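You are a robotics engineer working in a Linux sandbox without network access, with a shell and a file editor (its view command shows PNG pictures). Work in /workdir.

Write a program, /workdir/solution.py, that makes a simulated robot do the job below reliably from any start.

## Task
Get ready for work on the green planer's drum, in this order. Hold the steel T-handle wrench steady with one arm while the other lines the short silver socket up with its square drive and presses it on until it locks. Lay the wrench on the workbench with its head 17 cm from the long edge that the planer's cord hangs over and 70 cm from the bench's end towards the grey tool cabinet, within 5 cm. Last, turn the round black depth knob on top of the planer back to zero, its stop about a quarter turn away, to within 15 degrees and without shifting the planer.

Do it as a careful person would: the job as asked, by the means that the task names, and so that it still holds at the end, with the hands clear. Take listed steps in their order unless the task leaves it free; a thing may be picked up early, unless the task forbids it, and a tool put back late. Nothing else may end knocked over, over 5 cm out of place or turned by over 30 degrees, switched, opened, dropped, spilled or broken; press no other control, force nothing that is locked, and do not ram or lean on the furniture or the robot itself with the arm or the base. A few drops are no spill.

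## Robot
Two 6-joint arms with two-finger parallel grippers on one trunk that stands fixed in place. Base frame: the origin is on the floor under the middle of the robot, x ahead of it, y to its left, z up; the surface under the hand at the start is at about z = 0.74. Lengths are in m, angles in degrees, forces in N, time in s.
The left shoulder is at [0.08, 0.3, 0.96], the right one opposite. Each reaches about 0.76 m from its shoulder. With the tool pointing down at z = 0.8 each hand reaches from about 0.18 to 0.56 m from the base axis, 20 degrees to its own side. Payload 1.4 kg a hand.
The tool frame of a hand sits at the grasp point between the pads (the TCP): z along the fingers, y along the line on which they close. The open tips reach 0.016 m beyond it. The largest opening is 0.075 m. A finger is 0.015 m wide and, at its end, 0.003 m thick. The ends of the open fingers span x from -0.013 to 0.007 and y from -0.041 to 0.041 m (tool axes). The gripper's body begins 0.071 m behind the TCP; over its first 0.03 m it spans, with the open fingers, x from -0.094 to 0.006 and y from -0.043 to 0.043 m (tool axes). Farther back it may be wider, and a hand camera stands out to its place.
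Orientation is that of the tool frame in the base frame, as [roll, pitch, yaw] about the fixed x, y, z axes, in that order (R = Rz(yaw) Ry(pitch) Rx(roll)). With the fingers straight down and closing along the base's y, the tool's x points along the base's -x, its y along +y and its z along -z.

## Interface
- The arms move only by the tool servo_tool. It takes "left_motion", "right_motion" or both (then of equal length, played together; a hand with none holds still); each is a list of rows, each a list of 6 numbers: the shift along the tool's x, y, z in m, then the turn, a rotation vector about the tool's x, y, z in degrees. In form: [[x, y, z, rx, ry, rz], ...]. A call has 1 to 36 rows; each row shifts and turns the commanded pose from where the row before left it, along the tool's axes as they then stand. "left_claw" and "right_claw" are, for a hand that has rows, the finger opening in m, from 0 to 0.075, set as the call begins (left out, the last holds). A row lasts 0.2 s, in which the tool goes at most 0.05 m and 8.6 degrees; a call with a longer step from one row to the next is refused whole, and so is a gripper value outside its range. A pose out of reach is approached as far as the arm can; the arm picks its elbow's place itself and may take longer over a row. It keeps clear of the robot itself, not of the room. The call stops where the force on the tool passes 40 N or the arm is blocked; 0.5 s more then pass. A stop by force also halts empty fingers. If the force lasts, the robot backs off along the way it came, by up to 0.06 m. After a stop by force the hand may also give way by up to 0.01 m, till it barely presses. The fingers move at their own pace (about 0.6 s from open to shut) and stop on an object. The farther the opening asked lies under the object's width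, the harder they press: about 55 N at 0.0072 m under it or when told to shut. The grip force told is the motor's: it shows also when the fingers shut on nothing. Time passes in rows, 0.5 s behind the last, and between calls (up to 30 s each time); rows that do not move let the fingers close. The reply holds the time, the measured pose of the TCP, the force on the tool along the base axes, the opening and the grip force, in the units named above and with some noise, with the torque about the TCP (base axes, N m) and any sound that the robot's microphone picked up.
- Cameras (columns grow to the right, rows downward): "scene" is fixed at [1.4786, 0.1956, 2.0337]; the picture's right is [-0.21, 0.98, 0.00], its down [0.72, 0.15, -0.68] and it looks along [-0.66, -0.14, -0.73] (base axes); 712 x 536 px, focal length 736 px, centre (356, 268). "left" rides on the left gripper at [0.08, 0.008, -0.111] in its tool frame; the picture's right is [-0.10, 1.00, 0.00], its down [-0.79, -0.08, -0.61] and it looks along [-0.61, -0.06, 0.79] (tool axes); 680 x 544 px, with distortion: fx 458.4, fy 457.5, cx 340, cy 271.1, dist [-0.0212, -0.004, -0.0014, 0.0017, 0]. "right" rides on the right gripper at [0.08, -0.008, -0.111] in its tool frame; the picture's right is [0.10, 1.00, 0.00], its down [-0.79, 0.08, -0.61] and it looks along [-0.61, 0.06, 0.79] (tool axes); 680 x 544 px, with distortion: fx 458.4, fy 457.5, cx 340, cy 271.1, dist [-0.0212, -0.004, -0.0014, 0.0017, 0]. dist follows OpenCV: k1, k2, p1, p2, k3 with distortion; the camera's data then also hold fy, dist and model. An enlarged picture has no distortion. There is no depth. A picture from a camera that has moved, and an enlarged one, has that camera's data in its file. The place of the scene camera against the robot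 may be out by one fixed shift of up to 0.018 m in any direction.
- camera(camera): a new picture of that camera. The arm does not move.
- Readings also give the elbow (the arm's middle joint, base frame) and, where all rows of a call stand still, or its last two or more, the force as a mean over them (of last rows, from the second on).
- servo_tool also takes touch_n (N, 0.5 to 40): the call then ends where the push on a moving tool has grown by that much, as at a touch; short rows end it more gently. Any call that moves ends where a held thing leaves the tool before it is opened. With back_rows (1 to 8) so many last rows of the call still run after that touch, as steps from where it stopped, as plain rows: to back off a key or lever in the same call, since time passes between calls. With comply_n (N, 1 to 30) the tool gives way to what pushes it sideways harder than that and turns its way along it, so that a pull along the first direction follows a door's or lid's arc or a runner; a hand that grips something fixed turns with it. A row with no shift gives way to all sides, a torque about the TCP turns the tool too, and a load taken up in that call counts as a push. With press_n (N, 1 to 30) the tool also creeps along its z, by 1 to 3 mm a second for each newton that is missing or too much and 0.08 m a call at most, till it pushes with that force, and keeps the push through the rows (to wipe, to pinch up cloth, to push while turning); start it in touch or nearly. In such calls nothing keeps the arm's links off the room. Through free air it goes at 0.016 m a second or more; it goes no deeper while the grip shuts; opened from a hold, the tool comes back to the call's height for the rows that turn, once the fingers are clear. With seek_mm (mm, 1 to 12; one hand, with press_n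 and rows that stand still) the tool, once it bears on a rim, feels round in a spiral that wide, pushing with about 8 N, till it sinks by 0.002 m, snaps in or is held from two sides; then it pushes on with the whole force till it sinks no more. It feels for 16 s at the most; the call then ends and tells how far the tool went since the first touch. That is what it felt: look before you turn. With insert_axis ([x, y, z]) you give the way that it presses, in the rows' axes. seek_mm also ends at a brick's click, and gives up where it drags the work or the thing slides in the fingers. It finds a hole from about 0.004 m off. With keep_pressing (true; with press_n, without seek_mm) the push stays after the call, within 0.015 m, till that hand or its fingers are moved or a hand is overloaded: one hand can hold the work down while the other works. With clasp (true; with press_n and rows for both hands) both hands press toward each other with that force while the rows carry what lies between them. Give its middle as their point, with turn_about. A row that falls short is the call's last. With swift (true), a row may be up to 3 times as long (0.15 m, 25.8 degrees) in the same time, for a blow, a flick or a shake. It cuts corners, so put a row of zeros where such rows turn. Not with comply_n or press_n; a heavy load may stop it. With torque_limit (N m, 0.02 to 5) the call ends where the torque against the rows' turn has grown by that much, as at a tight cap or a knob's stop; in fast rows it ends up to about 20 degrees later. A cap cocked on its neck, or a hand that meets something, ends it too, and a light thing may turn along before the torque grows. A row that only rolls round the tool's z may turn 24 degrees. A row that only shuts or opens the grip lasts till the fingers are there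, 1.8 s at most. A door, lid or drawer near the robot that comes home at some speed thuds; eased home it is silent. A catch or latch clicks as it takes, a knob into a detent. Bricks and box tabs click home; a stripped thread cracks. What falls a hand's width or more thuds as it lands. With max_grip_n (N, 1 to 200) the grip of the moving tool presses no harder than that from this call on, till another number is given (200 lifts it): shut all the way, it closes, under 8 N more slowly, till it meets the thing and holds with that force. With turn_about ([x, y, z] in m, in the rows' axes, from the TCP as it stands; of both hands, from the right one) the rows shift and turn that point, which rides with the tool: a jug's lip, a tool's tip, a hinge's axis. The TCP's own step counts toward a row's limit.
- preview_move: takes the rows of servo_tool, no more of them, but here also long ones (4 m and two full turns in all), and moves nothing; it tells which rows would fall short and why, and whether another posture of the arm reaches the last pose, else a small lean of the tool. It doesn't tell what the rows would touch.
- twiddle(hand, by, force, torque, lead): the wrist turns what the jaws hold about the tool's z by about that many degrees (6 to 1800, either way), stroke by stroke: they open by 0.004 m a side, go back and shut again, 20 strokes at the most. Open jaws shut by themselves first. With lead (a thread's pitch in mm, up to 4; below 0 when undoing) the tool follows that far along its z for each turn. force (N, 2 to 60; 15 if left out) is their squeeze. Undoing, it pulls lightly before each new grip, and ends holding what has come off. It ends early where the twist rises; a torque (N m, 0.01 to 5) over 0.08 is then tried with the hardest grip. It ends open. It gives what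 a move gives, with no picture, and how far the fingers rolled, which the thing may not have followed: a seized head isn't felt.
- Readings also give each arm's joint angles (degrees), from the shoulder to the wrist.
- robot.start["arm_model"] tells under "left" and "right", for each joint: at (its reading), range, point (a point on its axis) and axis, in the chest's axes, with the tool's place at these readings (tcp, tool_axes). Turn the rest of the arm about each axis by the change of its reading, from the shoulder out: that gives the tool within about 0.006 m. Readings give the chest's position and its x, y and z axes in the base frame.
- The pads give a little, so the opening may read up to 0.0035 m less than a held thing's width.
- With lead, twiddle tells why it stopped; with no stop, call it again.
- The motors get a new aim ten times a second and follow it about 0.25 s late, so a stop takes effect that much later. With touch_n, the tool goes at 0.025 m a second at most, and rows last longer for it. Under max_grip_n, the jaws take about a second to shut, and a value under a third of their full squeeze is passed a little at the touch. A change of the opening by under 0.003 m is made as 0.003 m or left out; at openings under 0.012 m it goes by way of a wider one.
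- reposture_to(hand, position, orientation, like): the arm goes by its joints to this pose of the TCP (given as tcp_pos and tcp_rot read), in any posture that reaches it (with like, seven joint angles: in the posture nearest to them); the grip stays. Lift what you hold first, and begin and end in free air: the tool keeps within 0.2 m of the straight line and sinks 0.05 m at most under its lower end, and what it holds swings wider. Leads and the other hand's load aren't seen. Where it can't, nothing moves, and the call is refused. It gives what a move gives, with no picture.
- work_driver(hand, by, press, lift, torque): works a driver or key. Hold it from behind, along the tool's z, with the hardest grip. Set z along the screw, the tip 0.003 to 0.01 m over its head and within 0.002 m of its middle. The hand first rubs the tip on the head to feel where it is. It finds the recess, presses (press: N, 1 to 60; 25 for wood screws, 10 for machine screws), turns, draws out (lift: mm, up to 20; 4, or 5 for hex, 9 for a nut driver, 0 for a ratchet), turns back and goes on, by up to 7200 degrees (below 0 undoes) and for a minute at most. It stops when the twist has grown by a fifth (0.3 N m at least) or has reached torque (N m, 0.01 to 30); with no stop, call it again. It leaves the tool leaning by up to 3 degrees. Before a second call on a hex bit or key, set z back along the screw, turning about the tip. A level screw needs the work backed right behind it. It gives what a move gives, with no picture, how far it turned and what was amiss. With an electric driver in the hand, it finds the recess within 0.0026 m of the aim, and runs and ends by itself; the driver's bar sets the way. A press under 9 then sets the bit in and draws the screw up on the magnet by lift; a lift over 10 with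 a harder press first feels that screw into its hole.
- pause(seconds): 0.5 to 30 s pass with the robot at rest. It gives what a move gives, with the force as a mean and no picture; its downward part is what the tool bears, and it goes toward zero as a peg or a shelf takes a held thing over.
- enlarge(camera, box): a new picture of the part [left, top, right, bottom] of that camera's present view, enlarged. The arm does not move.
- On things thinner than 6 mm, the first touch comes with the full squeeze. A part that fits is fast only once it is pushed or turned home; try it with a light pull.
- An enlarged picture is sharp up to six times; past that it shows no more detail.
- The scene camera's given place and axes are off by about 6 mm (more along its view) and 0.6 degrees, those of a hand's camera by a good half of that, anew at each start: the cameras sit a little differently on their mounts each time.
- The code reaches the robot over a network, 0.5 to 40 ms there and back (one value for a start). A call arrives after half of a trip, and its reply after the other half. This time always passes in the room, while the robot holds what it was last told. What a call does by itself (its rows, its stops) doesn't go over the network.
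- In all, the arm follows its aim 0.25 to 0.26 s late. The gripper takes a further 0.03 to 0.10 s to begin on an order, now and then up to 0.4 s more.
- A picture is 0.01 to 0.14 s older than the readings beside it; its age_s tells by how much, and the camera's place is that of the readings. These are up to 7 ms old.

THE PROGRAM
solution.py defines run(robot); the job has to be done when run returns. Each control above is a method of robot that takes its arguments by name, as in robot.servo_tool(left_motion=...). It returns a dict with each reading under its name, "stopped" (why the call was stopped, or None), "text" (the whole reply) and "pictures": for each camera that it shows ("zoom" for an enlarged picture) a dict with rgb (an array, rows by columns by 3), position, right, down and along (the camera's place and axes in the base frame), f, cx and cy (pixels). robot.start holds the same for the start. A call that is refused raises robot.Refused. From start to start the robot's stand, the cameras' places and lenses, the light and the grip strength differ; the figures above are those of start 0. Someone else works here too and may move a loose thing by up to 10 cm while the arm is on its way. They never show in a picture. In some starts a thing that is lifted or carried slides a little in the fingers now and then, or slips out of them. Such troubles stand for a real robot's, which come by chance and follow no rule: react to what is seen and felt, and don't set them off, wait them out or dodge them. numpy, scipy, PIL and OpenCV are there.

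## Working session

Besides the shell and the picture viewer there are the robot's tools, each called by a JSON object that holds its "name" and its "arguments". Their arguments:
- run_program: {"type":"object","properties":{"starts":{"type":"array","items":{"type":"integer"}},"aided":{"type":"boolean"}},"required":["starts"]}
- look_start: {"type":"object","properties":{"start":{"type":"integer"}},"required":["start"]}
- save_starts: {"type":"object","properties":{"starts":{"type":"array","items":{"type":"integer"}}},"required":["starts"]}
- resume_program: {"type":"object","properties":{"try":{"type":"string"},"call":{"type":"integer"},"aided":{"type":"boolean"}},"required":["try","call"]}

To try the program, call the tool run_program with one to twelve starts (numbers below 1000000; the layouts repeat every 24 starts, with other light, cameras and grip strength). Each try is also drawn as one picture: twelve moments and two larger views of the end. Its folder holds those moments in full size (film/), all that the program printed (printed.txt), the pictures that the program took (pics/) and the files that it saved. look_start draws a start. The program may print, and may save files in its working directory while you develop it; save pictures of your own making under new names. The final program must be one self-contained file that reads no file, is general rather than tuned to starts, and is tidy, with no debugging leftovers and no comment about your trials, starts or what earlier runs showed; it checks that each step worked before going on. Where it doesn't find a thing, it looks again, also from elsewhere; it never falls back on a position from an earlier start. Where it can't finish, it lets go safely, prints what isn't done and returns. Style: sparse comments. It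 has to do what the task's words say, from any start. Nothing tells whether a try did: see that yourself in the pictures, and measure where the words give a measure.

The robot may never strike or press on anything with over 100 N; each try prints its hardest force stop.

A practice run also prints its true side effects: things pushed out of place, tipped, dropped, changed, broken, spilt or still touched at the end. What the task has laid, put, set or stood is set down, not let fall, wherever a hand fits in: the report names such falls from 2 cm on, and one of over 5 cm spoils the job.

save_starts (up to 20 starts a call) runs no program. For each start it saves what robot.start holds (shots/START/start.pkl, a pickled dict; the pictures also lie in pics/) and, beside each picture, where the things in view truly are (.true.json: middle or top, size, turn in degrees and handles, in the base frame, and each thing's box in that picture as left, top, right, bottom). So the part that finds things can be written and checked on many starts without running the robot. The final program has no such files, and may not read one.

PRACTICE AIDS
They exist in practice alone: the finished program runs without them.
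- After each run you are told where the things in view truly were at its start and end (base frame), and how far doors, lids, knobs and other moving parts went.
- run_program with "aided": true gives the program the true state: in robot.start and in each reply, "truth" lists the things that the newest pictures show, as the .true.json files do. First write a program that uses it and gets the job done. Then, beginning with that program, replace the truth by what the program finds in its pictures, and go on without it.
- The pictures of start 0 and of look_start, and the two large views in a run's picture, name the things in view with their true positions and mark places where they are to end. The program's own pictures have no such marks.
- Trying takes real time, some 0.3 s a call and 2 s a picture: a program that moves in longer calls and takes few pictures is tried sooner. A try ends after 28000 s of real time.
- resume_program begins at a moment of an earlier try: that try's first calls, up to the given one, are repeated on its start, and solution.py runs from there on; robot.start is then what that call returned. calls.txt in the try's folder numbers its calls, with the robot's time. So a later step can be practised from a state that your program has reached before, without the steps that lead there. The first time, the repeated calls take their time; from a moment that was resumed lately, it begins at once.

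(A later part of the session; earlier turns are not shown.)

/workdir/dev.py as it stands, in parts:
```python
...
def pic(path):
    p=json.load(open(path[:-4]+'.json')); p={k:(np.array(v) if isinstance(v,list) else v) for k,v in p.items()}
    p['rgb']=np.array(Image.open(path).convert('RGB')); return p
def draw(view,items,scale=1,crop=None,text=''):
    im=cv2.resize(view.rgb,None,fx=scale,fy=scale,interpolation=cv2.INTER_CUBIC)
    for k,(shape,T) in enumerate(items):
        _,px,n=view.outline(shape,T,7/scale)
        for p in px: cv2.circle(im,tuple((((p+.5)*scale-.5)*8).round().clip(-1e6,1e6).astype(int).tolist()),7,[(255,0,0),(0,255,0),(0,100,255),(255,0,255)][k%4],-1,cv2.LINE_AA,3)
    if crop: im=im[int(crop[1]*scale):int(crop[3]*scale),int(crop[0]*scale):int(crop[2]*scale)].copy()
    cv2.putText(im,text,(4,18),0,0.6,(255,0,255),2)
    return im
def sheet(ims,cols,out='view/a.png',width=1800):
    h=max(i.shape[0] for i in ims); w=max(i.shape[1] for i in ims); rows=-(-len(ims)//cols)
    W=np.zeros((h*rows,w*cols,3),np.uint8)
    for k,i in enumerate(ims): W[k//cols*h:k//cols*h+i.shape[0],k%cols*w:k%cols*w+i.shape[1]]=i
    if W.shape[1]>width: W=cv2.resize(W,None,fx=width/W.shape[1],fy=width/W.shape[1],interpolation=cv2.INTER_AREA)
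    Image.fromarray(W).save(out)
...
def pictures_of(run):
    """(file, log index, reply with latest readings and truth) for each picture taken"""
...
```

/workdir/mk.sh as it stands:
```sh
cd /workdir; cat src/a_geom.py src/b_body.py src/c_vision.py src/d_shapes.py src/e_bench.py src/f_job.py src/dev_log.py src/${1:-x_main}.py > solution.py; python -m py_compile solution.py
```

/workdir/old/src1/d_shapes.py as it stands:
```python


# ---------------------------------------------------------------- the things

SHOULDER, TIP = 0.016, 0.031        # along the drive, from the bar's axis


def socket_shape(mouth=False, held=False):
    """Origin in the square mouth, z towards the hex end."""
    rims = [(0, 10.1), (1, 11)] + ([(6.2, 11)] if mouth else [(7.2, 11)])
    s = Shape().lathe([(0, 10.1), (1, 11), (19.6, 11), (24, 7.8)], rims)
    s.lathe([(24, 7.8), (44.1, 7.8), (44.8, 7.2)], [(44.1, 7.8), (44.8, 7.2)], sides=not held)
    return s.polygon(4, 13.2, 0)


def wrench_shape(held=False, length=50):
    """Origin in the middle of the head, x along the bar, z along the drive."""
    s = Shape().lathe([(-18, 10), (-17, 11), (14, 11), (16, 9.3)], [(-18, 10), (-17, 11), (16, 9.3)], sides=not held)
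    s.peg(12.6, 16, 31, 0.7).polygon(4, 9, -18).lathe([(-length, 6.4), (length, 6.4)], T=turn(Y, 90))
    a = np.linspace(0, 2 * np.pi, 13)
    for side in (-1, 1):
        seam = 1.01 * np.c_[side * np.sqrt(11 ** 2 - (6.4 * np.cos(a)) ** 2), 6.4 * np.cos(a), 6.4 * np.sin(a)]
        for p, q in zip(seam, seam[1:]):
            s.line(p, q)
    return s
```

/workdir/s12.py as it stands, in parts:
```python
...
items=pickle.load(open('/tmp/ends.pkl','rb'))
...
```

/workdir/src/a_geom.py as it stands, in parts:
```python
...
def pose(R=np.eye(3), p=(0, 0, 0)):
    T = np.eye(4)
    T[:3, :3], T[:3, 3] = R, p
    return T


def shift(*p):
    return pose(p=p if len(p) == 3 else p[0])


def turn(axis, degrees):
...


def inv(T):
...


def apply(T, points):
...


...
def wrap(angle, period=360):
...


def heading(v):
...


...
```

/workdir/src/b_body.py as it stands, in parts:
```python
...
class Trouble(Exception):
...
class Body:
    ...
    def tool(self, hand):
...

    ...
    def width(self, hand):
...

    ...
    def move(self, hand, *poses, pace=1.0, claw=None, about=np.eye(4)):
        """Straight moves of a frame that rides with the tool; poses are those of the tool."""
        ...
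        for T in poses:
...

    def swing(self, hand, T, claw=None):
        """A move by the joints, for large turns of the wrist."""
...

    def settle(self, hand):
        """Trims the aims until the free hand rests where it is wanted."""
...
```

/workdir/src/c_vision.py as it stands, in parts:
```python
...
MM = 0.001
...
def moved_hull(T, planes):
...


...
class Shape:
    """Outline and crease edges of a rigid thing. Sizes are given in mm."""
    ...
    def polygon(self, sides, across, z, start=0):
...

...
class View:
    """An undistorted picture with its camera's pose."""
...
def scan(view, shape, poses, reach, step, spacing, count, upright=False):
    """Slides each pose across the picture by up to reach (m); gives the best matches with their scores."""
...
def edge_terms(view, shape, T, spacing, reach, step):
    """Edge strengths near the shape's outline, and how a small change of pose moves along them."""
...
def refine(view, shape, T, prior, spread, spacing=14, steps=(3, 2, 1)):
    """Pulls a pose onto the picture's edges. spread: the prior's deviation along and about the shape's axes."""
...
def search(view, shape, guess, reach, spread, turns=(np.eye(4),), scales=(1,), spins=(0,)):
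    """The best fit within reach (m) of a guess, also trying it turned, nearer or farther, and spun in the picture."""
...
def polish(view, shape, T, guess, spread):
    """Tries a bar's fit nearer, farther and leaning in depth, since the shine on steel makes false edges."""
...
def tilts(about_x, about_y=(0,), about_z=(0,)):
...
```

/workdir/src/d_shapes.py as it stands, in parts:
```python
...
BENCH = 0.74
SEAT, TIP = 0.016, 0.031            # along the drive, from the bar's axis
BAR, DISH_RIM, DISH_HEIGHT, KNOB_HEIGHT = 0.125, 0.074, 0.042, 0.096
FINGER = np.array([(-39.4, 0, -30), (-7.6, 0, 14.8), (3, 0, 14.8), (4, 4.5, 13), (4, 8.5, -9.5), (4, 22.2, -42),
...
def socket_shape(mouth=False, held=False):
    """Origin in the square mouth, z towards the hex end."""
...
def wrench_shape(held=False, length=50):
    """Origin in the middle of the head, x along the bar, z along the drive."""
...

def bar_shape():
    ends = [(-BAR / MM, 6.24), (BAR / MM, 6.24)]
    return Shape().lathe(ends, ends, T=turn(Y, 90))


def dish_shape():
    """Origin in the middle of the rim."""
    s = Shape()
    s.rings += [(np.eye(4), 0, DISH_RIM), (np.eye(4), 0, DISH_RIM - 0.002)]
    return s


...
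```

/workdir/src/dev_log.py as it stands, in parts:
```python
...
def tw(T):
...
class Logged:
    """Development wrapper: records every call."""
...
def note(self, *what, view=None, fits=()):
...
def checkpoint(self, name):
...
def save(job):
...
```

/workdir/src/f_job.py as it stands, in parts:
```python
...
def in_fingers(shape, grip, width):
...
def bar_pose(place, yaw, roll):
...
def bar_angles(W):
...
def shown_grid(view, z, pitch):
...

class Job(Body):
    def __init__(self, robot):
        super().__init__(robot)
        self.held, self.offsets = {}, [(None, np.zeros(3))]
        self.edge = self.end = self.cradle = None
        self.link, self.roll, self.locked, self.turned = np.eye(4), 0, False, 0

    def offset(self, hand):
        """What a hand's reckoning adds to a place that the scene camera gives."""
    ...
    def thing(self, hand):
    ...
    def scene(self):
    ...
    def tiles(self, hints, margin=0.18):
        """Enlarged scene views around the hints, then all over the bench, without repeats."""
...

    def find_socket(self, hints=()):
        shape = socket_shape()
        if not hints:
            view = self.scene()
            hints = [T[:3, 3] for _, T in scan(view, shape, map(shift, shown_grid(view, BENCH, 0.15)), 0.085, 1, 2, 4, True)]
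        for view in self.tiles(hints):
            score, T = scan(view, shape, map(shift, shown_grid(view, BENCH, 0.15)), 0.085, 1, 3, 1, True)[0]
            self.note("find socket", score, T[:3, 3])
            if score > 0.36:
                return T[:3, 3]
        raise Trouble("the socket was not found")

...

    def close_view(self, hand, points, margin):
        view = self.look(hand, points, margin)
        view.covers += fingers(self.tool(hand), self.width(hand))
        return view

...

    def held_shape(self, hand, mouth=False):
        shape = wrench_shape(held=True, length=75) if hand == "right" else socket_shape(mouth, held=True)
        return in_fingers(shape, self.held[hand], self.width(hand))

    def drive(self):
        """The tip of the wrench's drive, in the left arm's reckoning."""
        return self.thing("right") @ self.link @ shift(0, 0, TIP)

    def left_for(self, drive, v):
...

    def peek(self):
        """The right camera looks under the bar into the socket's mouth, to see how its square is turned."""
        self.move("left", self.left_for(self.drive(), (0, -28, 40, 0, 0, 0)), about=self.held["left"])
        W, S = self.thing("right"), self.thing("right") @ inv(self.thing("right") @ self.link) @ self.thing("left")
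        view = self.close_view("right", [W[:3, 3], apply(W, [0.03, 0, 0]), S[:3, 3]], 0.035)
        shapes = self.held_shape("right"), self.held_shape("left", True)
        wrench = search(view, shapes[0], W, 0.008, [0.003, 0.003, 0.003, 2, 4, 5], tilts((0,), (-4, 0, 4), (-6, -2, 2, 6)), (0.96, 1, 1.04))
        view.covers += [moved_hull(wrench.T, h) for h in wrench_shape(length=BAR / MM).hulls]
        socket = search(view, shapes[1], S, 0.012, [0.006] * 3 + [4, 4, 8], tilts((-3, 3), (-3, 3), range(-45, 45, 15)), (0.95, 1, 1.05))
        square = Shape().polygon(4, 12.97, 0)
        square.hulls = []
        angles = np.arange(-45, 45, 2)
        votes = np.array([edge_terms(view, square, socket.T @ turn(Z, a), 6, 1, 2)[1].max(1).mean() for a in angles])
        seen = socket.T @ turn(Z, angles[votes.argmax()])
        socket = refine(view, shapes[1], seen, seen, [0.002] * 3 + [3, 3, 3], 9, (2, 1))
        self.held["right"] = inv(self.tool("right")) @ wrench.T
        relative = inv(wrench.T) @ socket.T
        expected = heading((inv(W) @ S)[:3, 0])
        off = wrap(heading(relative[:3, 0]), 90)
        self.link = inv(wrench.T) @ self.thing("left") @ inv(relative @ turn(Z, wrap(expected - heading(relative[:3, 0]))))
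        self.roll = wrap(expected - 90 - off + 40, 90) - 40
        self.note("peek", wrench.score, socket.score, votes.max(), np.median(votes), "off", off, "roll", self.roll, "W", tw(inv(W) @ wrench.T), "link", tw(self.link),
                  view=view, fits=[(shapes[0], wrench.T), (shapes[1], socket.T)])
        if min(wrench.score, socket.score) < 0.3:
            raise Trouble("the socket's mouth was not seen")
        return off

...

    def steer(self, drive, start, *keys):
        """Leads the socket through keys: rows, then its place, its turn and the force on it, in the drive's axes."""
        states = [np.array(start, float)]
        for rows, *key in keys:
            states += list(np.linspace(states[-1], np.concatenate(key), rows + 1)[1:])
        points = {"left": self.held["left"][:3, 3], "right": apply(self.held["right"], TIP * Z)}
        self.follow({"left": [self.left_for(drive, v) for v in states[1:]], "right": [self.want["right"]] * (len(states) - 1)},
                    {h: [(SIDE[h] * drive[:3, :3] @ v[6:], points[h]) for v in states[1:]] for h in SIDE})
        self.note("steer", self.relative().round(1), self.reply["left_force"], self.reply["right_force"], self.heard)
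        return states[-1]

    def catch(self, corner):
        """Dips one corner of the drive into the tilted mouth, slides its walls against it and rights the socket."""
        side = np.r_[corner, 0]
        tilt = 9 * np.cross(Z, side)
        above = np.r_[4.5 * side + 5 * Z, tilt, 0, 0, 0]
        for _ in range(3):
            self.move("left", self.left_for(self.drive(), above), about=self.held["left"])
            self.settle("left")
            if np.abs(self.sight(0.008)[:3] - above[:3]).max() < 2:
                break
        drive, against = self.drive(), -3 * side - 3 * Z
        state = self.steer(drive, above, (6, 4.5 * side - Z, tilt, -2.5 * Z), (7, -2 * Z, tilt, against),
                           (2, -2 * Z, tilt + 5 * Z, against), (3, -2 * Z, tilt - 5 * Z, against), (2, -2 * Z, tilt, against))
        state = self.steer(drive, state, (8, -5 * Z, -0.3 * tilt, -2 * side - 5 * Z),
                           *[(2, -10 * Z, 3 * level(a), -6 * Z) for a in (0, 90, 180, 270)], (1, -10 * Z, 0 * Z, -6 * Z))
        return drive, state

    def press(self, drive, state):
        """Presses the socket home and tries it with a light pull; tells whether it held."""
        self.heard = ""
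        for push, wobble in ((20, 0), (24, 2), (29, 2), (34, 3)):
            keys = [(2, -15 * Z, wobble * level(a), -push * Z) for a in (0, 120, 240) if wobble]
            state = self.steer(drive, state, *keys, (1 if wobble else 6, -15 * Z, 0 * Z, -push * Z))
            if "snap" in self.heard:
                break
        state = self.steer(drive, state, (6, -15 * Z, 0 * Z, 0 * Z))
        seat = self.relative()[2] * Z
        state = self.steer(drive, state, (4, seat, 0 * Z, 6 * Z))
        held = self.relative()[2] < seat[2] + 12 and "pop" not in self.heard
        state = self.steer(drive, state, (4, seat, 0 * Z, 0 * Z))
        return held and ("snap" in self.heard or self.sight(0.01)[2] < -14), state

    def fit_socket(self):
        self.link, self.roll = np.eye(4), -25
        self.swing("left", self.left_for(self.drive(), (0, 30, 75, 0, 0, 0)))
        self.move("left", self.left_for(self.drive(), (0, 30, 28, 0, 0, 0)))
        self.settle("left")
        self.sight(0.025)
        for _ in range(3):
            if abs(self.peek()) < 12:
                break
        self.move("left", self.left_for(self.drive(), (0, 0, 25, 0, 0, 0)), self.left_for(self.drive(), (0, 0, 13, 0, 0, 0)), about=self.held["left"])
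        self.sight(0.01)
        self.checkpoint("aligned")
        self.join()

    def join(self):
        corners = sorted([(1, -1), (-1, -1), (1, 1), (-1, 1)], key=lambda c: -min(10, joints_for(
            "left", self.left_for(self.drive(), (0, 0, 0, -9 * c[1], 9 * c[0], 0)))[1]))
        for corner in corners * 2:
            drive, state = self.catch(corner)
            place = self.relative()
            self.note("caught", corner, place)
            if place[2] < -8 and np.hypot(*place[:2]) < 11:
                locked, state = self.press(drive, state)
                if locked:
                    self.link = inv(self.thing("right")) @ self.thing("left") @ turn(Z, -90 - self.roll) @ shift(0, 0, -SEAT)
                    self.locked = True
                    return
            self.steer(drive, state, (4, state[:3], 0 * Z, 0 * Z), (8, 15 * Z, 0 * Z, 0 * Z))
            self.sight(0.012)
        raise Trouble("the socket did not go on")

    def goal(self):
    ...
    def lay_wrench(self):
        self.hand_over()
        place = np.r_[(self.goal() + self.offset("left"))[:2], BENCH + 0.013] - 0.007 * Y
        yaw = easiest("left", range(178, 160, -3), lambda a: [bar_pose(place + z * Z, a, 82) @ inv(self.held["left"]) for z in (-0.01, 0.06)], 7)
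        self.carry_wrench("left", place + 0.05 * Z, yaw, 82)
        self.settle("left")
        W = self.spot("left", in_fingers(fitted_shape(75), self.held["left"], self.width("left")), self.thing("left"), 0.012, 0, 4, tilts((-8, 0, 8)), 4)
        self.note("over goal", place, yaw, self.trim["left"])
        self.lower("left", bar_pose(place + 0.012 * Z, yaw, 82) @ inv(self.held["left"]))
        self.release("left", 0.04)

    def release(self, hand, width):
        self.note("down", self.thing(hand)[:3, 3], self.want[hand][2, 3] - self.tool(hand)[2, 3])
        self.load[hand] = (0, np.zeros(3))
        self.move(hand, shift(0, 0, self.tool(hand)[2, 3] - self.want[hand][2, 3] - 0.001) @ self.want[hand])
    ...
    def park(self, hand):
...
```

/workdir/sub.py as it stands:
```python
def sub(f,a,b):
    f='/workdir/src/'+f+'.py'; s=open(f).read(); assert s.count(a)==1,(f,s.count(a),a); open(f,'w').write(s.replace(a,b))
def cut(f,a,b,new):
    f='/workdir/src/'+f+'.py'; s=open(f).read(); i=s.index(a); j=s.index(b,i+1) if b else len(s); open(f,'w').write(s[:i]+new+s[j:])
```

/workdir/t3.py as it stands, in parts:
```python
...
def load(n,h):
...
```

```bash
cd /workdir && cp -r src /tmp/src_bak2 && cat > /tmp/e1.py <<'EOF'
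exec(open('/workdir/sub.py').read())
cut('f_job','    def held_shape(self, hand, mouth=False):','    def drive(self):','''    def held_wrench(self, length=75):
        return in_fingers(wrench_shape(True, length), self.held["right"], self.width("right"))

    def held_socket(self, mouth=False):
        return in_fingers(socket_shape(mouth, True), self.held["left"], self.width("left"))

''')
cut('f_job','    def peek(self):','    def steer(self','''    def peek(self, place, reach):
        """The right camera looks under the bar into the socket's mouth; gives how far its square is turned, if seen."""
        self.move("left", self.left_for(self.drive(), (*place, 0, 0, 0)), about=self.held["left"])
        W, S = self.thing("right"), self.thing("right") @ inv(self.thing("right") @ self.link) @ self.thing("left")
        view = self.close_view("right", [W[:3, 3], apply(W, [0.03, 0, 0]), S[:3, 3]], 0.025 + 0.7 * reach)
        wrench = search(view, self.held_wrench(), W, 0.01, [0.003] * 3 + [2, 4, 5], tilts((0,), (-6, -2, 2, 6), (-6, -2, 2, 6)), (0.96, 1, 1.04))
        view.covers += [moved_hull(wrench.T, h) for h in wrench_shape(length=BAR / MM).hulls]
        shape = self.held_socket(mouth=True)
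        socket = search(view, shape, S, reach, [0.008] * 3 + [4, 4, 8], tilts((-3, 3), (-3, 3), range(-45, 45, 15)), 1 + np.linspace(-3, 3, 3) * reach)
        square, angles = Shape().polygon(4, 12.97, 0), np.arange(-45, 45, 2)
        votes = [edge_terms(view, square, socket.T @ turn(Z, a), 6, 1, 2)[1].max(1).mean() for a in angles]
        seen = socket.T @ turn(Z, angles[np.argmax(votes)])
        socket = refine(view, shape, seen, seen, [0.002] * 3 + [3, 3, 3], 9, (2, 1))
        self.note("peek", place, wrench.score, socket.score, max(votes), np.median(votes), "W", tw(inv(W) @ wrench.T), "S", tw(inv(S) @ socket.T),
                  view=view, fits=[(self.held_wrench(), wrench.T), (shape, socket.T)])
        if wrench.score < 0.3 or socket.score < 0.5:
            return None
        self.held["right"] = inv(self.tool("right")) @ wrench.T
        relative, expected = inv(wrench.T) @ socket.T, heading((inv(W) @ S)[:3, 0])
        off = wrap(heading(relative[:3, 0]), 90)
        self.link = inv(wrench.T) @ self.thing("left") @ inv(relative @ turn(Z, wrap(expected - heading(relative[:3, 0]))))
        self.roll = wrap(expected - 90 - off + 40, 90) - 40
        self.note("peeked", "off", off, "roll", self.roll, "link", tw(self.link))
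        return off

    def sight(self, reach=0.012):
        """The left camera measures socket and drive against each other."""
        W, S, before = self.thing("right") @ self.link, self.thing("left"), self.relative()
        view = self.close_view("left", [W[:3, 3], apply(S, 0.04 * Z)], 0.01 + reach)
        socket = search(view, self.held_socket(), S, 0.01, [0.004] * 3 + [3, 3, 0.01], scales=(0.97, 1, 1.03), spins=range(-6, 7, 3))
        view.covers += [moved_hull(socket.T, h) for h in socket_shape().hulls]
        head = search(view, self.held_wrench(20), W, reach, [0.005] * 3 + [3, 3, 3], scales=(0.96, 1, 1.04), spins=range(-8, 9, 2))
        wrench = polish(view, self.held_wrench(), head.T, W, [0.004] * 3 + [4, 4, 4])
        self.note("sight", socket.score, head.score, wrench.score, "W", tw(inv(W) @ wrench.T), "S", tw(inv(S) @ socket.T),
                  view=view, fits=[(self.held_wrench(), wrench.T), (self.held_socket(), socket.T)])
        if min(socket.score, head.score) < 0.3 or wrench.score < 0.5:
            raise Trouble("socket and drive were not seen together")
        self.held["left"] = inv(self.tool("left")) @ socket.T
        self.link = inv(self.thing("right")) @ wrench.T
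        self.roll += self.relative()[5] - before[5]
        self.note("seen", self.relative().round(1))
        return self.relative()

''')
sub('f_job','np.abs(self.sight(0.008)[:3]','np.abs(self.sight()[:3]')
sub('f_job','''            if "snap" in self.heard:
                break''','''            if "snap" in self.heard or self.relative()[2] < -45:
                break''')
sub('f_job','held = self.relative()[2] < seat[2] + 12 and','held = self.relative()[2] < seat[2] + 12 and')
sub('f_job','self.sight(0.01)[2] < -14), state','self.sight()[2] < -14), state')
cut('f_job','    def fit_socket(self):','    def join(self):','''    def align(self):
        """Brings the socket before the drive with their squares matched."""
        self.link, self.roll = np.eye(4), -25
        self.swing("left", self.left_for(self.drive(), (0, -20, 75, 0, 0, 0)))
        self.settle("left")
        places = iter([(-4, -34, 38), (-18, -48, 34), (10, -22, 34), (10, -46, 34), (-18, -22, 34)])
        off = None
        for _ in range(7):
            off = self.peek(next(places, (0, -28, 40)), 0.028) if off is None else self.peek((0, -28, 40), 0.014)
            if off is not None and abs(off) < 12:
                self.move("left", self.left_for(self.drive(), (0, 0, 25, 0, 0, 0)), self.left_for(self.drive(), (0, 0, 13, 0, 0, 0)), about=self.held["left"])
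                return self.sight(0.018)
        raise Trouble("the socket's mouth was not seen")

    def fit_socket(self):
        self.align()
        self.checkpoint("aligned")
        self.join()

''')
sub('f_job','if place[2] < -8 and np.hypot','if -24 < place[2] < -8 and np.hypot')
sub('f_job','            self.sight(0.012)\n','            self.sight(0.018)\n')
EOF
python /tmp/e1.py && grep -n "held_shape" src/*.py; cat shots/35/pics/*scene*.true.json | head -60; ls shots/35 shots/35/pics
```

```text
{"time_s": 0.0, "things": [{"name": "sliding t-handle", "centre": [0.493, -0.107, 0.781], "size": [0.022, 0.022, 0.048], "yaw": -45.0, "tilt": 165, "foot_top_z": [0.756, 0.807], "box": [295, 299, 308, 322]}, {"name": "workbench middle", "top": [0.5, 0.08, 0.74], "size": [1.12, 0.48], "yaw": -90.0}, {"name": "planer depth knob", "centre": [0.583, 0.272, 0.814], "handles": [[0.583, 0.272, 0.826]], "moves": "turns", "axis": [0.0, 0.0, 1.0], "pivot": [0.583, 0.272, 0.8], "now": 90.0, "shut_open": [0.0, 240.0], "box": [479, 267, 504, 298]}, {"name": "ten millimetre socket", "centre": [0.42, -0.25, 0.762], "size": [0.022, 0.022, 0.044], "yaw": -90.0, "tilt": 0, "foot_top_z": [0.74, 0.784], "box": [218, 303, 229, 325]}, {"name": "try square", "centre": [0.331, 0.434, 0.744], "size": [0.299, 0.135, 0.012], "yaw": 48.0, "tilt": 1, "foot_top_z": [0.735, 0.753], "box": [426, 206, 524, 255]}, {"name": "planer front shoe", "centre": [0.583, 0.278, 0.744], "moves": "slides", "axis": [0.0, 0.0, 1.0], "now": 0.0007, "shut_open": [0.0, 0.002], "box": [462, 299, 515, 325]}, {"name": "electric planer", "centre": [0.575, 0.408, 0.813], "size": [0.339, 0.144, 0.146], "yaw": -89.0, "tilt": 0, "foot_top_z": [0.74, 0.886], "box": [467, 229, 615, 317]}, {"name": "t-handle bar", "centre": [0.493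, -0.104, 0.788], "moves": "slides", "axis": [0.71, -0.71, 0.0], "now": -0.0, "shut_open": [0.115, -0.111], "box": [267, 270, 333, 352]}, {"name": "steel parts dish", "centre": [0.5, -0.1, 0.761], "size": [0.15, 0.146, 0.042], "yaw": -90.0, "tilt": 0, "foot_top_z": [0.74, 0.782], "box": [268, 289, 343, 345]}, {"name": "wax tin lid", "centre": [0.5, -0.6, 0.767], "size": [0.104, 0.104, 0.01], "yaw": -90.0, "tilt": 0, "foot_top_z": [0.762, 0.772], "box": [10, 361, 72, 405]}, {"name": "wax tin", "centre": [0.5, -0.6, 0.755], "size": [0.1, 0.1, 0.03], "yaw": -90.0, "tilt": 0, "foot_top_z": [0.74, 0.769], "box": [14, 381, 74, 413]}, {"name": "clamp bolt", "centre": [0.648, 0.099, 0.745], "size": [0.014, 0.014, 0.021], "yaw": -64.0, "tilt": 76, "foot_top_z": [0.734, 0.756], "box": [421, 343, 433, 350]}]}shots/35:
pics
start.pkl

shots/35/pics:
000_left.json
000_left.png
000_left.true.json
000_right.json
000_right.png
000_right.true.json
000_scene.json
000_scene.png
000_scene.true.json
```

```bash
cd /workdir && export OMP_NUM_THREADS=1 && cat > u2.py <<'EOF'
exec(open('dev.py').read()); exec(open('src/f_job.py').read())
from multiprocessing import Pool
def bars(view, z):
    poses = [bar_pose(p, yaw, 0) for p in shown_grid(view, z, 0.2) for yaw in range(90, 270, 2)]
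    lines = []
    for score, B in scan(view, bar_shape(), poses, 0.11, 2, 6, 60, True):
        if score > 0.25 and all(np.abs(apply(inv(L) @ B, [0.1 * X, -0.1 * X])[:, 1]).max() > 0.02 for _,L in lines):
            lines.append((score,B))
    return lines[:6]
def one(r):
    out=[]
    try: P=pictures_of(r)
    except Exception: return out
    notes=[l for l in open(f'runs/{r}/notes.txt') if 'find wrench' in l]
    calls={int(l.split()[0]) for l in notes}
    for f,i,c,st,tr in P:
        if i in calls and c=='scene' and 'sliding t-handle' in tr:
            v=View(pic(f)); t=time.time(); true=np.array(tr['sliding t-handle']['centre'])
            for k,(s,B) in enumerate(bars(v,.788)):
                fit=refine(v, bar_shape(), B, B, [0.01, 0.004, 0.002, 0.01, 0.5, 2], 6, (2, 1)); B=fit.T
                head,W=scan(v,wrench_shape(length=14),[B@shift(x,0,0)@turn(X,a) for x in np.arange(-.12,.121,.02) for a in range(150,211,15)],.011,1,3,1,True)[0]
                h2=refine(v,wrench_shape(length=40),W,W,[.003]*3+[6,1,2],4,(2,1))
                out.append((int(r[:3]),int(r[9:]),i,k,s,fit.score,head,h2.score,np.linalg.norm((W[:3,3]-true)[:2])*1e3,time.time()-t))
    return out
runs=[r.split('/')[1] for r in sorted(glob.glob('runs/02[3-8]_*/notes.txt'))]
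with Pool(2) as p: R=np.array(sum(p.map(one,runs),[]))
pickle.dump(R,open('/tmp/u2.pkl','wb'))
T=R[:,8]<40
print(len(R),T.sum(),len({tuple(r) for r in R[:,:3]}))
print('true',np.percentile(R[T,3:],[0,5,50,95,100],axis=0)); print('false',np.percentile(R[~T,3:],[0,5,50,95,100],axis=0))
EOF
time python u2.py
```

```text
198 37 39
true [[ 0.    0.26  0.24  0.46  0.46  1.57  1.43]
 [ 0.    0.27  0.26  0.5   0.64  3.05  1.56]
 [ 0.    0.43  0.59  0.58  0.74 13.77  1.81]
 [ 4.2   0.47  0.78  0.63  0.81 25.71  2.47]
 [ 5.    0.49  0.8   0.63  0.82 35.98  2.58]]
false [[  0.     0.25   0.24   0.1    0.13  41.74   1.28]
 [  0.     0.26   0.28   0.12   0.18 110.56   1.61]
 [  2.     0.3    0.45   0.21   0.28 298.05   2.08]
 [  5.     0.42   0.61   0.33   0.46 626.26   2.65]
 [  5.     0.48   0.73   0.58   0.79 751.9    2.83]]
real	0m50.477s
user	1m32.476s
sys	0m0.628s
```

```bash
cd /workdir && python -c "
import pickle,numpy as np
np.set_printoptions(precision=2,suppress=True,linewidth=170)
R=pickle.load(open('/tmp/u2.pkl','rb'))
print(R[(R[:,6]>.36)|(R[:,8]<40)][:,:9])
"
```

```text
[[ 23.    24.    32.     0.     0.46   0.54   0.52   0.74  24.48]
 [ 23.    24.    32.     4.     0.27   0.32   0.49   0.7   24.29]
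 [ 23.    25.    33.     0.     0.43   0.59   0.61   0.68  11.2 ]
 [ 23.    26.    33.     0.     0.44   0.65   0.59   0.74  23.37]
 [ 23.    27.    31.     0.     0.47   0.68   0.63   0.81   2.91]
 [ 23.    27.    31.     3.     0.27   0.3    0.61   0.78   3.09]
 [ 23.    28.    34.     0.     0.45   0.64   0.53   0.74  20.96]
 [ 23.    29.    30.     0.     0.45   0.73   0.62   0.78   3.11]
 [ 23.    29.    30.     3.     0.28   0.27   0.6    0.71   3.08]
 [ 23.    30.    32.     0.     0.39   0.65   0.53   0.72   9.6 ]
 [ 23.    30.    32.     1.     0.28   0.49   0.37   0.79 349.32]
 [ 23.    31.    31.     0.     0.46   0.73   0.58   0.78  41.74]
 [ 26.    15.    33.     0.     0.41   0.68   0.6    0.74   1.57]
 [ 26.    17.    34.     0.     0.44   0.71   0.59   0.78  17.44]
 [ 26.    24.    29.     0.     0.46   0.56   0.5    0.74  24.76]
 [ 26.    28.    34.     0.     0.45   0.64   0.53   0.75  20.95]
 [ 26.    36.    34.     0.     0.46   0.71   0.57   0.77  19.09]
 [ 27.    24.    30.     0.     0.46   0.54   0.51   0.74  24.6 ]
 [ 27.    28.    32.     0.     0.45   0.64   0.54   0.73  21.08]
 [ 27.    32.    32.     0.     0.42   0.58   0.59   0.73  13.46]
 [ 27.    33.    32.     1.     0.42   0.57   0.54   0.7   24.21]
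 [ 27.    33.    32.     4.     0.28   0.32   0.54   0.68  23.57]
 [ 27.    33.    33.     2.     0.33   0.43   0.39   0.43 375.39]
 [ 27.    33.    33.     3.     0.3    0.36   0.36   0.4  429.8 ]
 [ 27.    33.    37.     0.     0.38   0.58   0.54   0.68  24.67]
 [ 27.    34.    32.     0.     0.49   0.77   0.62   0.81   3.09]
 [ 27.    34.    32.     4.     0.28   0.32   0.59   0.76   3.52]
 [ 27.    40.    33.     0.     0.46   0.8    0.52   0.78  35.98]
 [ 28.    32.    36.     0.     0.42   0.59   0.58   0.72  12.89]
 [ 28.    32.    36.     5.     0.27   0.31   0.59   0.7   12.83]
 [ 28.    35.    34.     1.     0.35   0.27   0.46   0.55  29.5 ]
 [ 28.    35.    36.     5.     0.27   0.39   0.36   0.34 410.73]
 [ 28.    35.    37.     1.     0.34   0.53   0.38   0.5  419.18]
 [ 28.    37.    31.     0.     0.47   0.72   0.63   0.76  11.79]
 [ 28.    37.    31.     4.     0.28   0.3    0.59   0.72  11.81]
 [ 28.    37.    31.     5.     0.27   0.29   0.6    0.73  12.15]
 [ 28.    38.    30.     0.     0.43   0.77   0.58   0.82  20.29]
 [ 28.    39.    31.     0.     0.43   0.63   0.54   0.66   8.13]
 [ 28.    41.    33.     0.     0.49   0.79   0.57   0.78  23.14]
 [ 28.    42.    36.     0.     0.45   0.67   0.63   0.8   14.18]
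 [ 28.    42.    36.     3.     0.3    0.58   0.42   0.48 327.73]
 [ 28.    42.    36.     4.     0.27   0.25   0.59   0.73  13.77]
 [ 28.    43.    31.     0.     0.44   0.72   0.57   0.73   5.7 ]
 [ 28.    43.    31.     3.     0.26   0.24   0.55   0.46   5.23]]
```

```bash
cd /workdir && export OMP_NUM_THREADS=1 && cat > u3.py <<'EOF'
exec(open('u2.py').read().split('def one')[0])
ims=[]
for r,n in (('028_start35',34),('023_start30',32),('028_start42',36),('027_start33',32)):
    f=[p for p in pictures_of(r) if p[1]==n][0][0]; v=View(pic(f)); items=[]
    for k,(s,B) in enumerate(bars(v,.788)[:4]):
        B=refine(v, bar_shape(), B, B, [0.01, 0.004, 0.002, 0.01, 0.5, 2], 6, (2, 1)).T
        items.append((bar_shape(),B))
    ims.append(draw(v,items,1,text=r))
sheet(ims,2)
EOF
python u3.py
```

```text
(no output)
```

View /workdir/view/a.png

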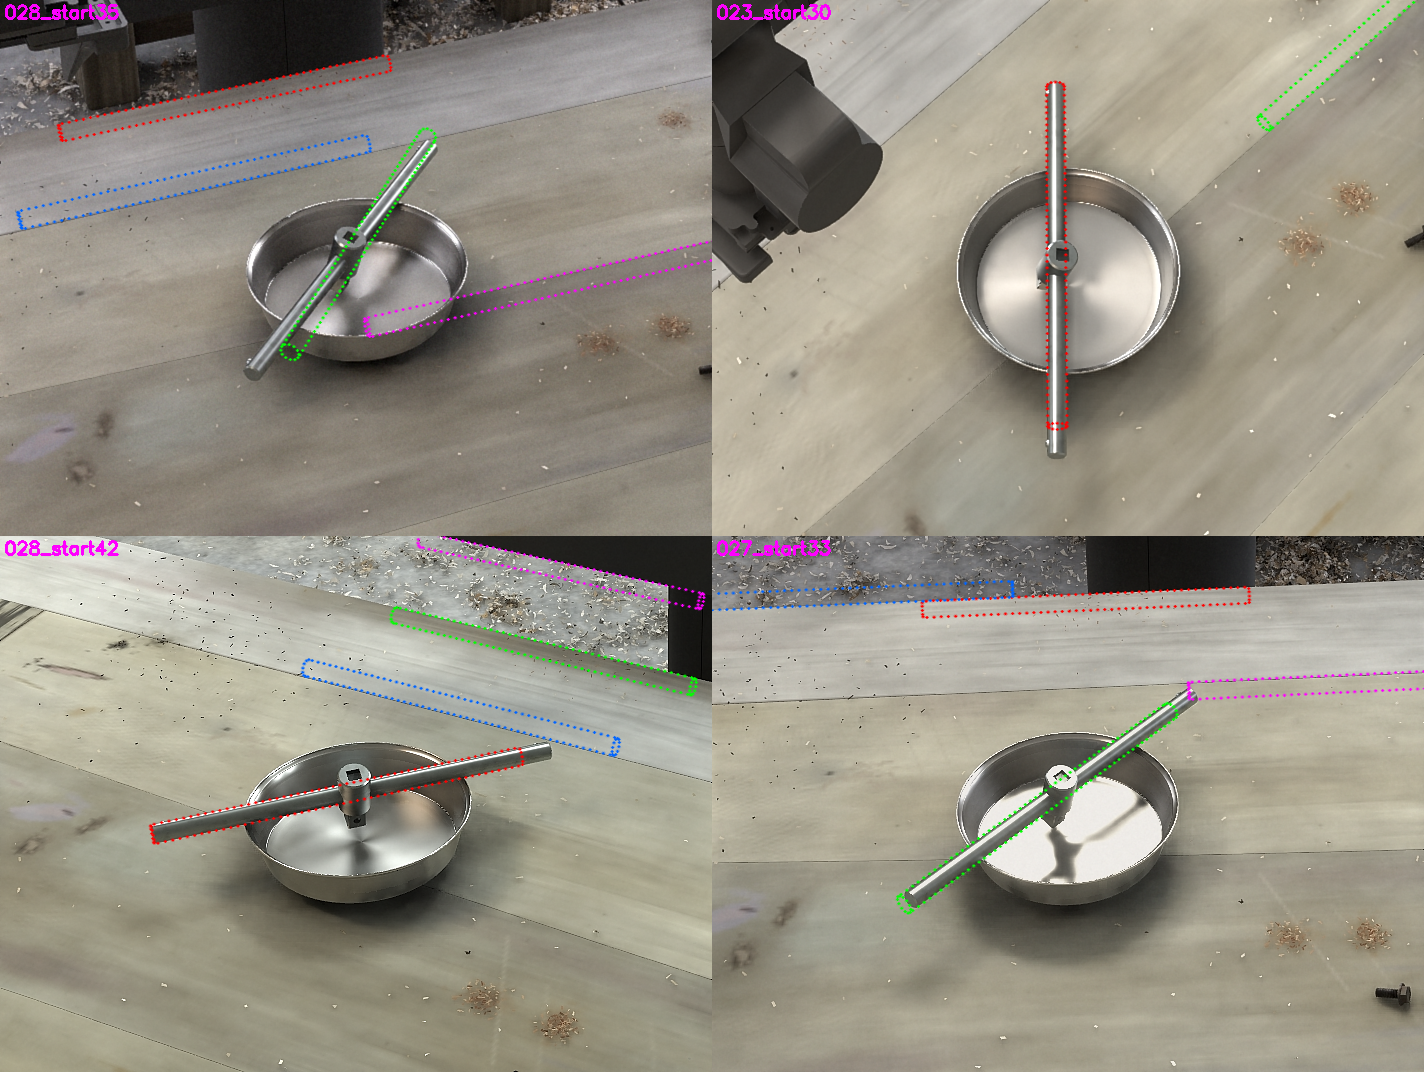

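```bash
cd /workdir && export OMP_NUM_THREADS=1 && sed -i 's/BAR, DISH_RIM, DISH_HEIGHT, KNOB_HEIGHT = 0.125/BAR, DISH_RIM, DISH_HEIGHT, KNOB_HEIGHT = 0.135/' src/d_shapes.py && cat > u4.py <<'EOF'
exec(open('dev.py').read()); exec(open('src/f_job.py').read())
from multiprocessing import Pool
def one(r):
    out=[]
    try: P=pictures_of(r)
    except Exception: return out
    notes=[l for l in open(f'runs/{r}/notes.txt') if 'find wrench' in l]
    calls={int(l.split()[0]) for l in notes}
    for f,i,c,st,tr in P:
        if i in calls and c=='scene' and 'sliding t-handle' in tr:
            v=View(pic(f)); t=time.time(); true=np.array(tr['sliding t-handle']['centre'])
            poses=[bar_pose(p,yaw,roll) for p in shown_grid(v,.788,.2) for yaw in range(90,270,10) for roll in (160,180,200)]
            for k,(s,W) in enumerate(scan(v,wrench_shape(length=28),poses,.11,1,3,4,True)):
                l,B=scan(v,wrench_shape(length=100),[W@turn(Y,0)@inv(W)@shift(W[:3,3])@turn(Z,a)@pose(W[:3,:3])@turn(X,b) for a in np.arange(-10,10.1,1) for b in (-10,0,10)],.003,1,3,1,True)[0]
                fit=refine(v,wrench_shape(length=100),B,B,[.003]*3+[6,1,2],4,(2,1))
                out.append((int(r[:3]),int(r[9:]),i,k,s,l,fit.score,(s+l+fit.score)/3,np.linalg.norm((B[:3,3]-true)[:2])*1e3,time.time()-t))
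    return out
runs=[r.split('/')[1] for r in sorted(glob.glob('runs/02[3-8]_*/notes.txt'))]
with Pool(2) as p: R=np.array(sum(p.map(one,runs),[]))
pickle.dump(R,open('/tmp/u4.pkl','wb'))
T=R[:,8]<45
print(len(R),T.sum(),len({tuple(r) for r in R[:,:3]}))
print('true0',np.percentile(R[T&(R[:,3]==0),3:],[0,5,50,95,100],axis=0),(T&(R[:,3]==0)).sum()); print('false',np.percentile(R[~T,3:],[0,5,50,95,100],axis=0))
print(R[(R[:,1]==35)&T])
EOF
time python u4.py
```

```text
156 110 39
true0 [[ 0.    0.39  0.38  0.52  0.44  1.39  2.79]
 [ 0.    0.41  0.46  0.57  0.48  2.77  2.9 ]
 [ 0.    0.46  0.52  0.73  0.57 20.36  3.34]
 [ 0.    0.53  0.57  0.82  0.62 34.34  3.66]
 [ 0.    0.54  0.58  0.83  0.62 41.96  3.69]] 28
false [[  0.     0.18   0.12   0.23   0.18  45.89   2.54]
 [  0.     0.19   0.15   0.24   0.19 320.78   2.76]
 [  2.     0.22   0.2    0.35   0.26 453.97   3.72]
 [  3.     0.26   0.36   0.44   0.37 778.88   4.47]
 [  3.     0.38   0.38   0.54   0.39 813.66   4.93]]
[[28.   35.   34.    0.    0.39  0.38  0.54  0.44 28.66  3.44]
 [28.   35.   34.    1.    0.37  0.38  0.54  0.43 28.66  3.64]
 [28.   35.   34.    2.    0.37  0.28  0.44  0.36 28.92  3.84]
 [28.   35.   34.    3.    0.32  0.29  0.52  0.37 28.29  4.04]]
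real	1m22.374s
user	2m31.853s
sys	0m0.526s
```

```bash
cd /workdir && cat > /tmp/e2.py <<'EOF'
exec(open('/workdir/sub.py').read())
cut('f_job','    def find_socket(self','    def close_view(self','''    def hunt(self, hints, match, sure, name):
        """Goes through enlarged scene views till a match is sure; else gives the best, for a hand's camera to judge."""
        found = []
        for view in self.tiles(hints):
            found.append(match(view))
            self.note("hunt", name, found[-1][0], found[-1][1][:3, 3], bar_angles(found[-1][1]), view=view)
            if found[-1][0] > sure:
                break
        score, T = max(found, key=lambda f: f[0])
        if score < 0.8 * sure:
            raise Trouble(f"the {name} was not found")
        return T

    def likely_places(self, shape, z, spacing):
        view = self.scene()
        return [T[:3, 3] for _, T in scan(view, shape, map(shift, shown_grid(view, z, 0.15)), 0.085, 1, spacing, 4, True)]

    def find_socket(self, hints=()):
        def match(view):
            return scan(view, socket_shape(), map(shift, shown_grid(view, BENCH, 0.15)), 0.085, 1, 3, 1, True)[0]

        return self.hunt(hints or self.likely_places(socket_shape(), BENCH, 2), match, 0.38, "socket")[:3, 3]

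    def find_wrench(self):
        z = BENCH + DISH_HEIGHT
        return self.hunt(self.likely_places(dish_shape(), z, 4), lambda v: match_wrench(v, wrench_shape, z + 0.006, (160, 180, 200)), 0.42, "wrench")

    def find_fitted(self, hint):
        return self.hunt([hint], lambda v: match_wrench(v, fitted_shape, BENCH + 0.011, (90, 270)), 0.42, "wrench")

''')
sub('f_job','class Job(Body):','''def match_wrench(view, shape_of, z, rolls):
    """Looks for the head with stubs of its bar, then tries the whole bar; gives a score and the pose."""
    poses = [bar_pose(p, yaw, roll) for p in shown_grid(view, z, 0.2) for yaw in range(90, 270, 10) for roll in rolls]
    found, whole = [], shape_of(length=100)
    for head, W in scan(view, shape_of(length=28), poses, 0.11, 1, 3, 3, True):
        yaw, roll = bar_angles(W)
        poses = [bar_pose(W[:3, 3], yaw + a, roll + b) for a in range(-10, 11) for b in (-10, 0, 10)]
        bar, W = scan(view, whole, poses, 0.003, 1, 3, 1, True)[0]
        found.append(((head + bar + refine(view, whole, W, W, [0.003] * 3 + [6, 1, 2], 4, (2, 1)).score) / 3, W))
    return max(found, key=lambda f: f[0])


class Job(Body):''')
cut('d_shapes','def bar_shape():','def dish_shape','')
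sub('f_job','''        self.release("left", 0.04)
''','''        self.release("left", 0.04)
        self.park("left")
        W = self.find_fitted(self.goal())
        self.note("laid", (apply(W, 0.007 * Z) - self.goal()) * 1000)
''')
EOF
python /tmp/e2.py && cat > src/x_main.py <<'EOF'


def run(robot):
    job = Job(Logged(robot))
    try:
        for name, step in (("socket", job.get_socket), ("wrench", job.get_wrench), ("fitted", job.fit_socket), ("laid", job.lay_wrench), ("knob", job.zero_knob)):
            step()
            job.checkpoint(name)
    except Trouble as e:
        print("TROUBLE", name, e)
        job.note("TROUBLE", e)
        job.checkpoint("trouble")
        robot.pause(seconds=1)
        job.scene()
    finally:
        save(job)
EOF
sh mk.sh
```

```text
(no output)
```

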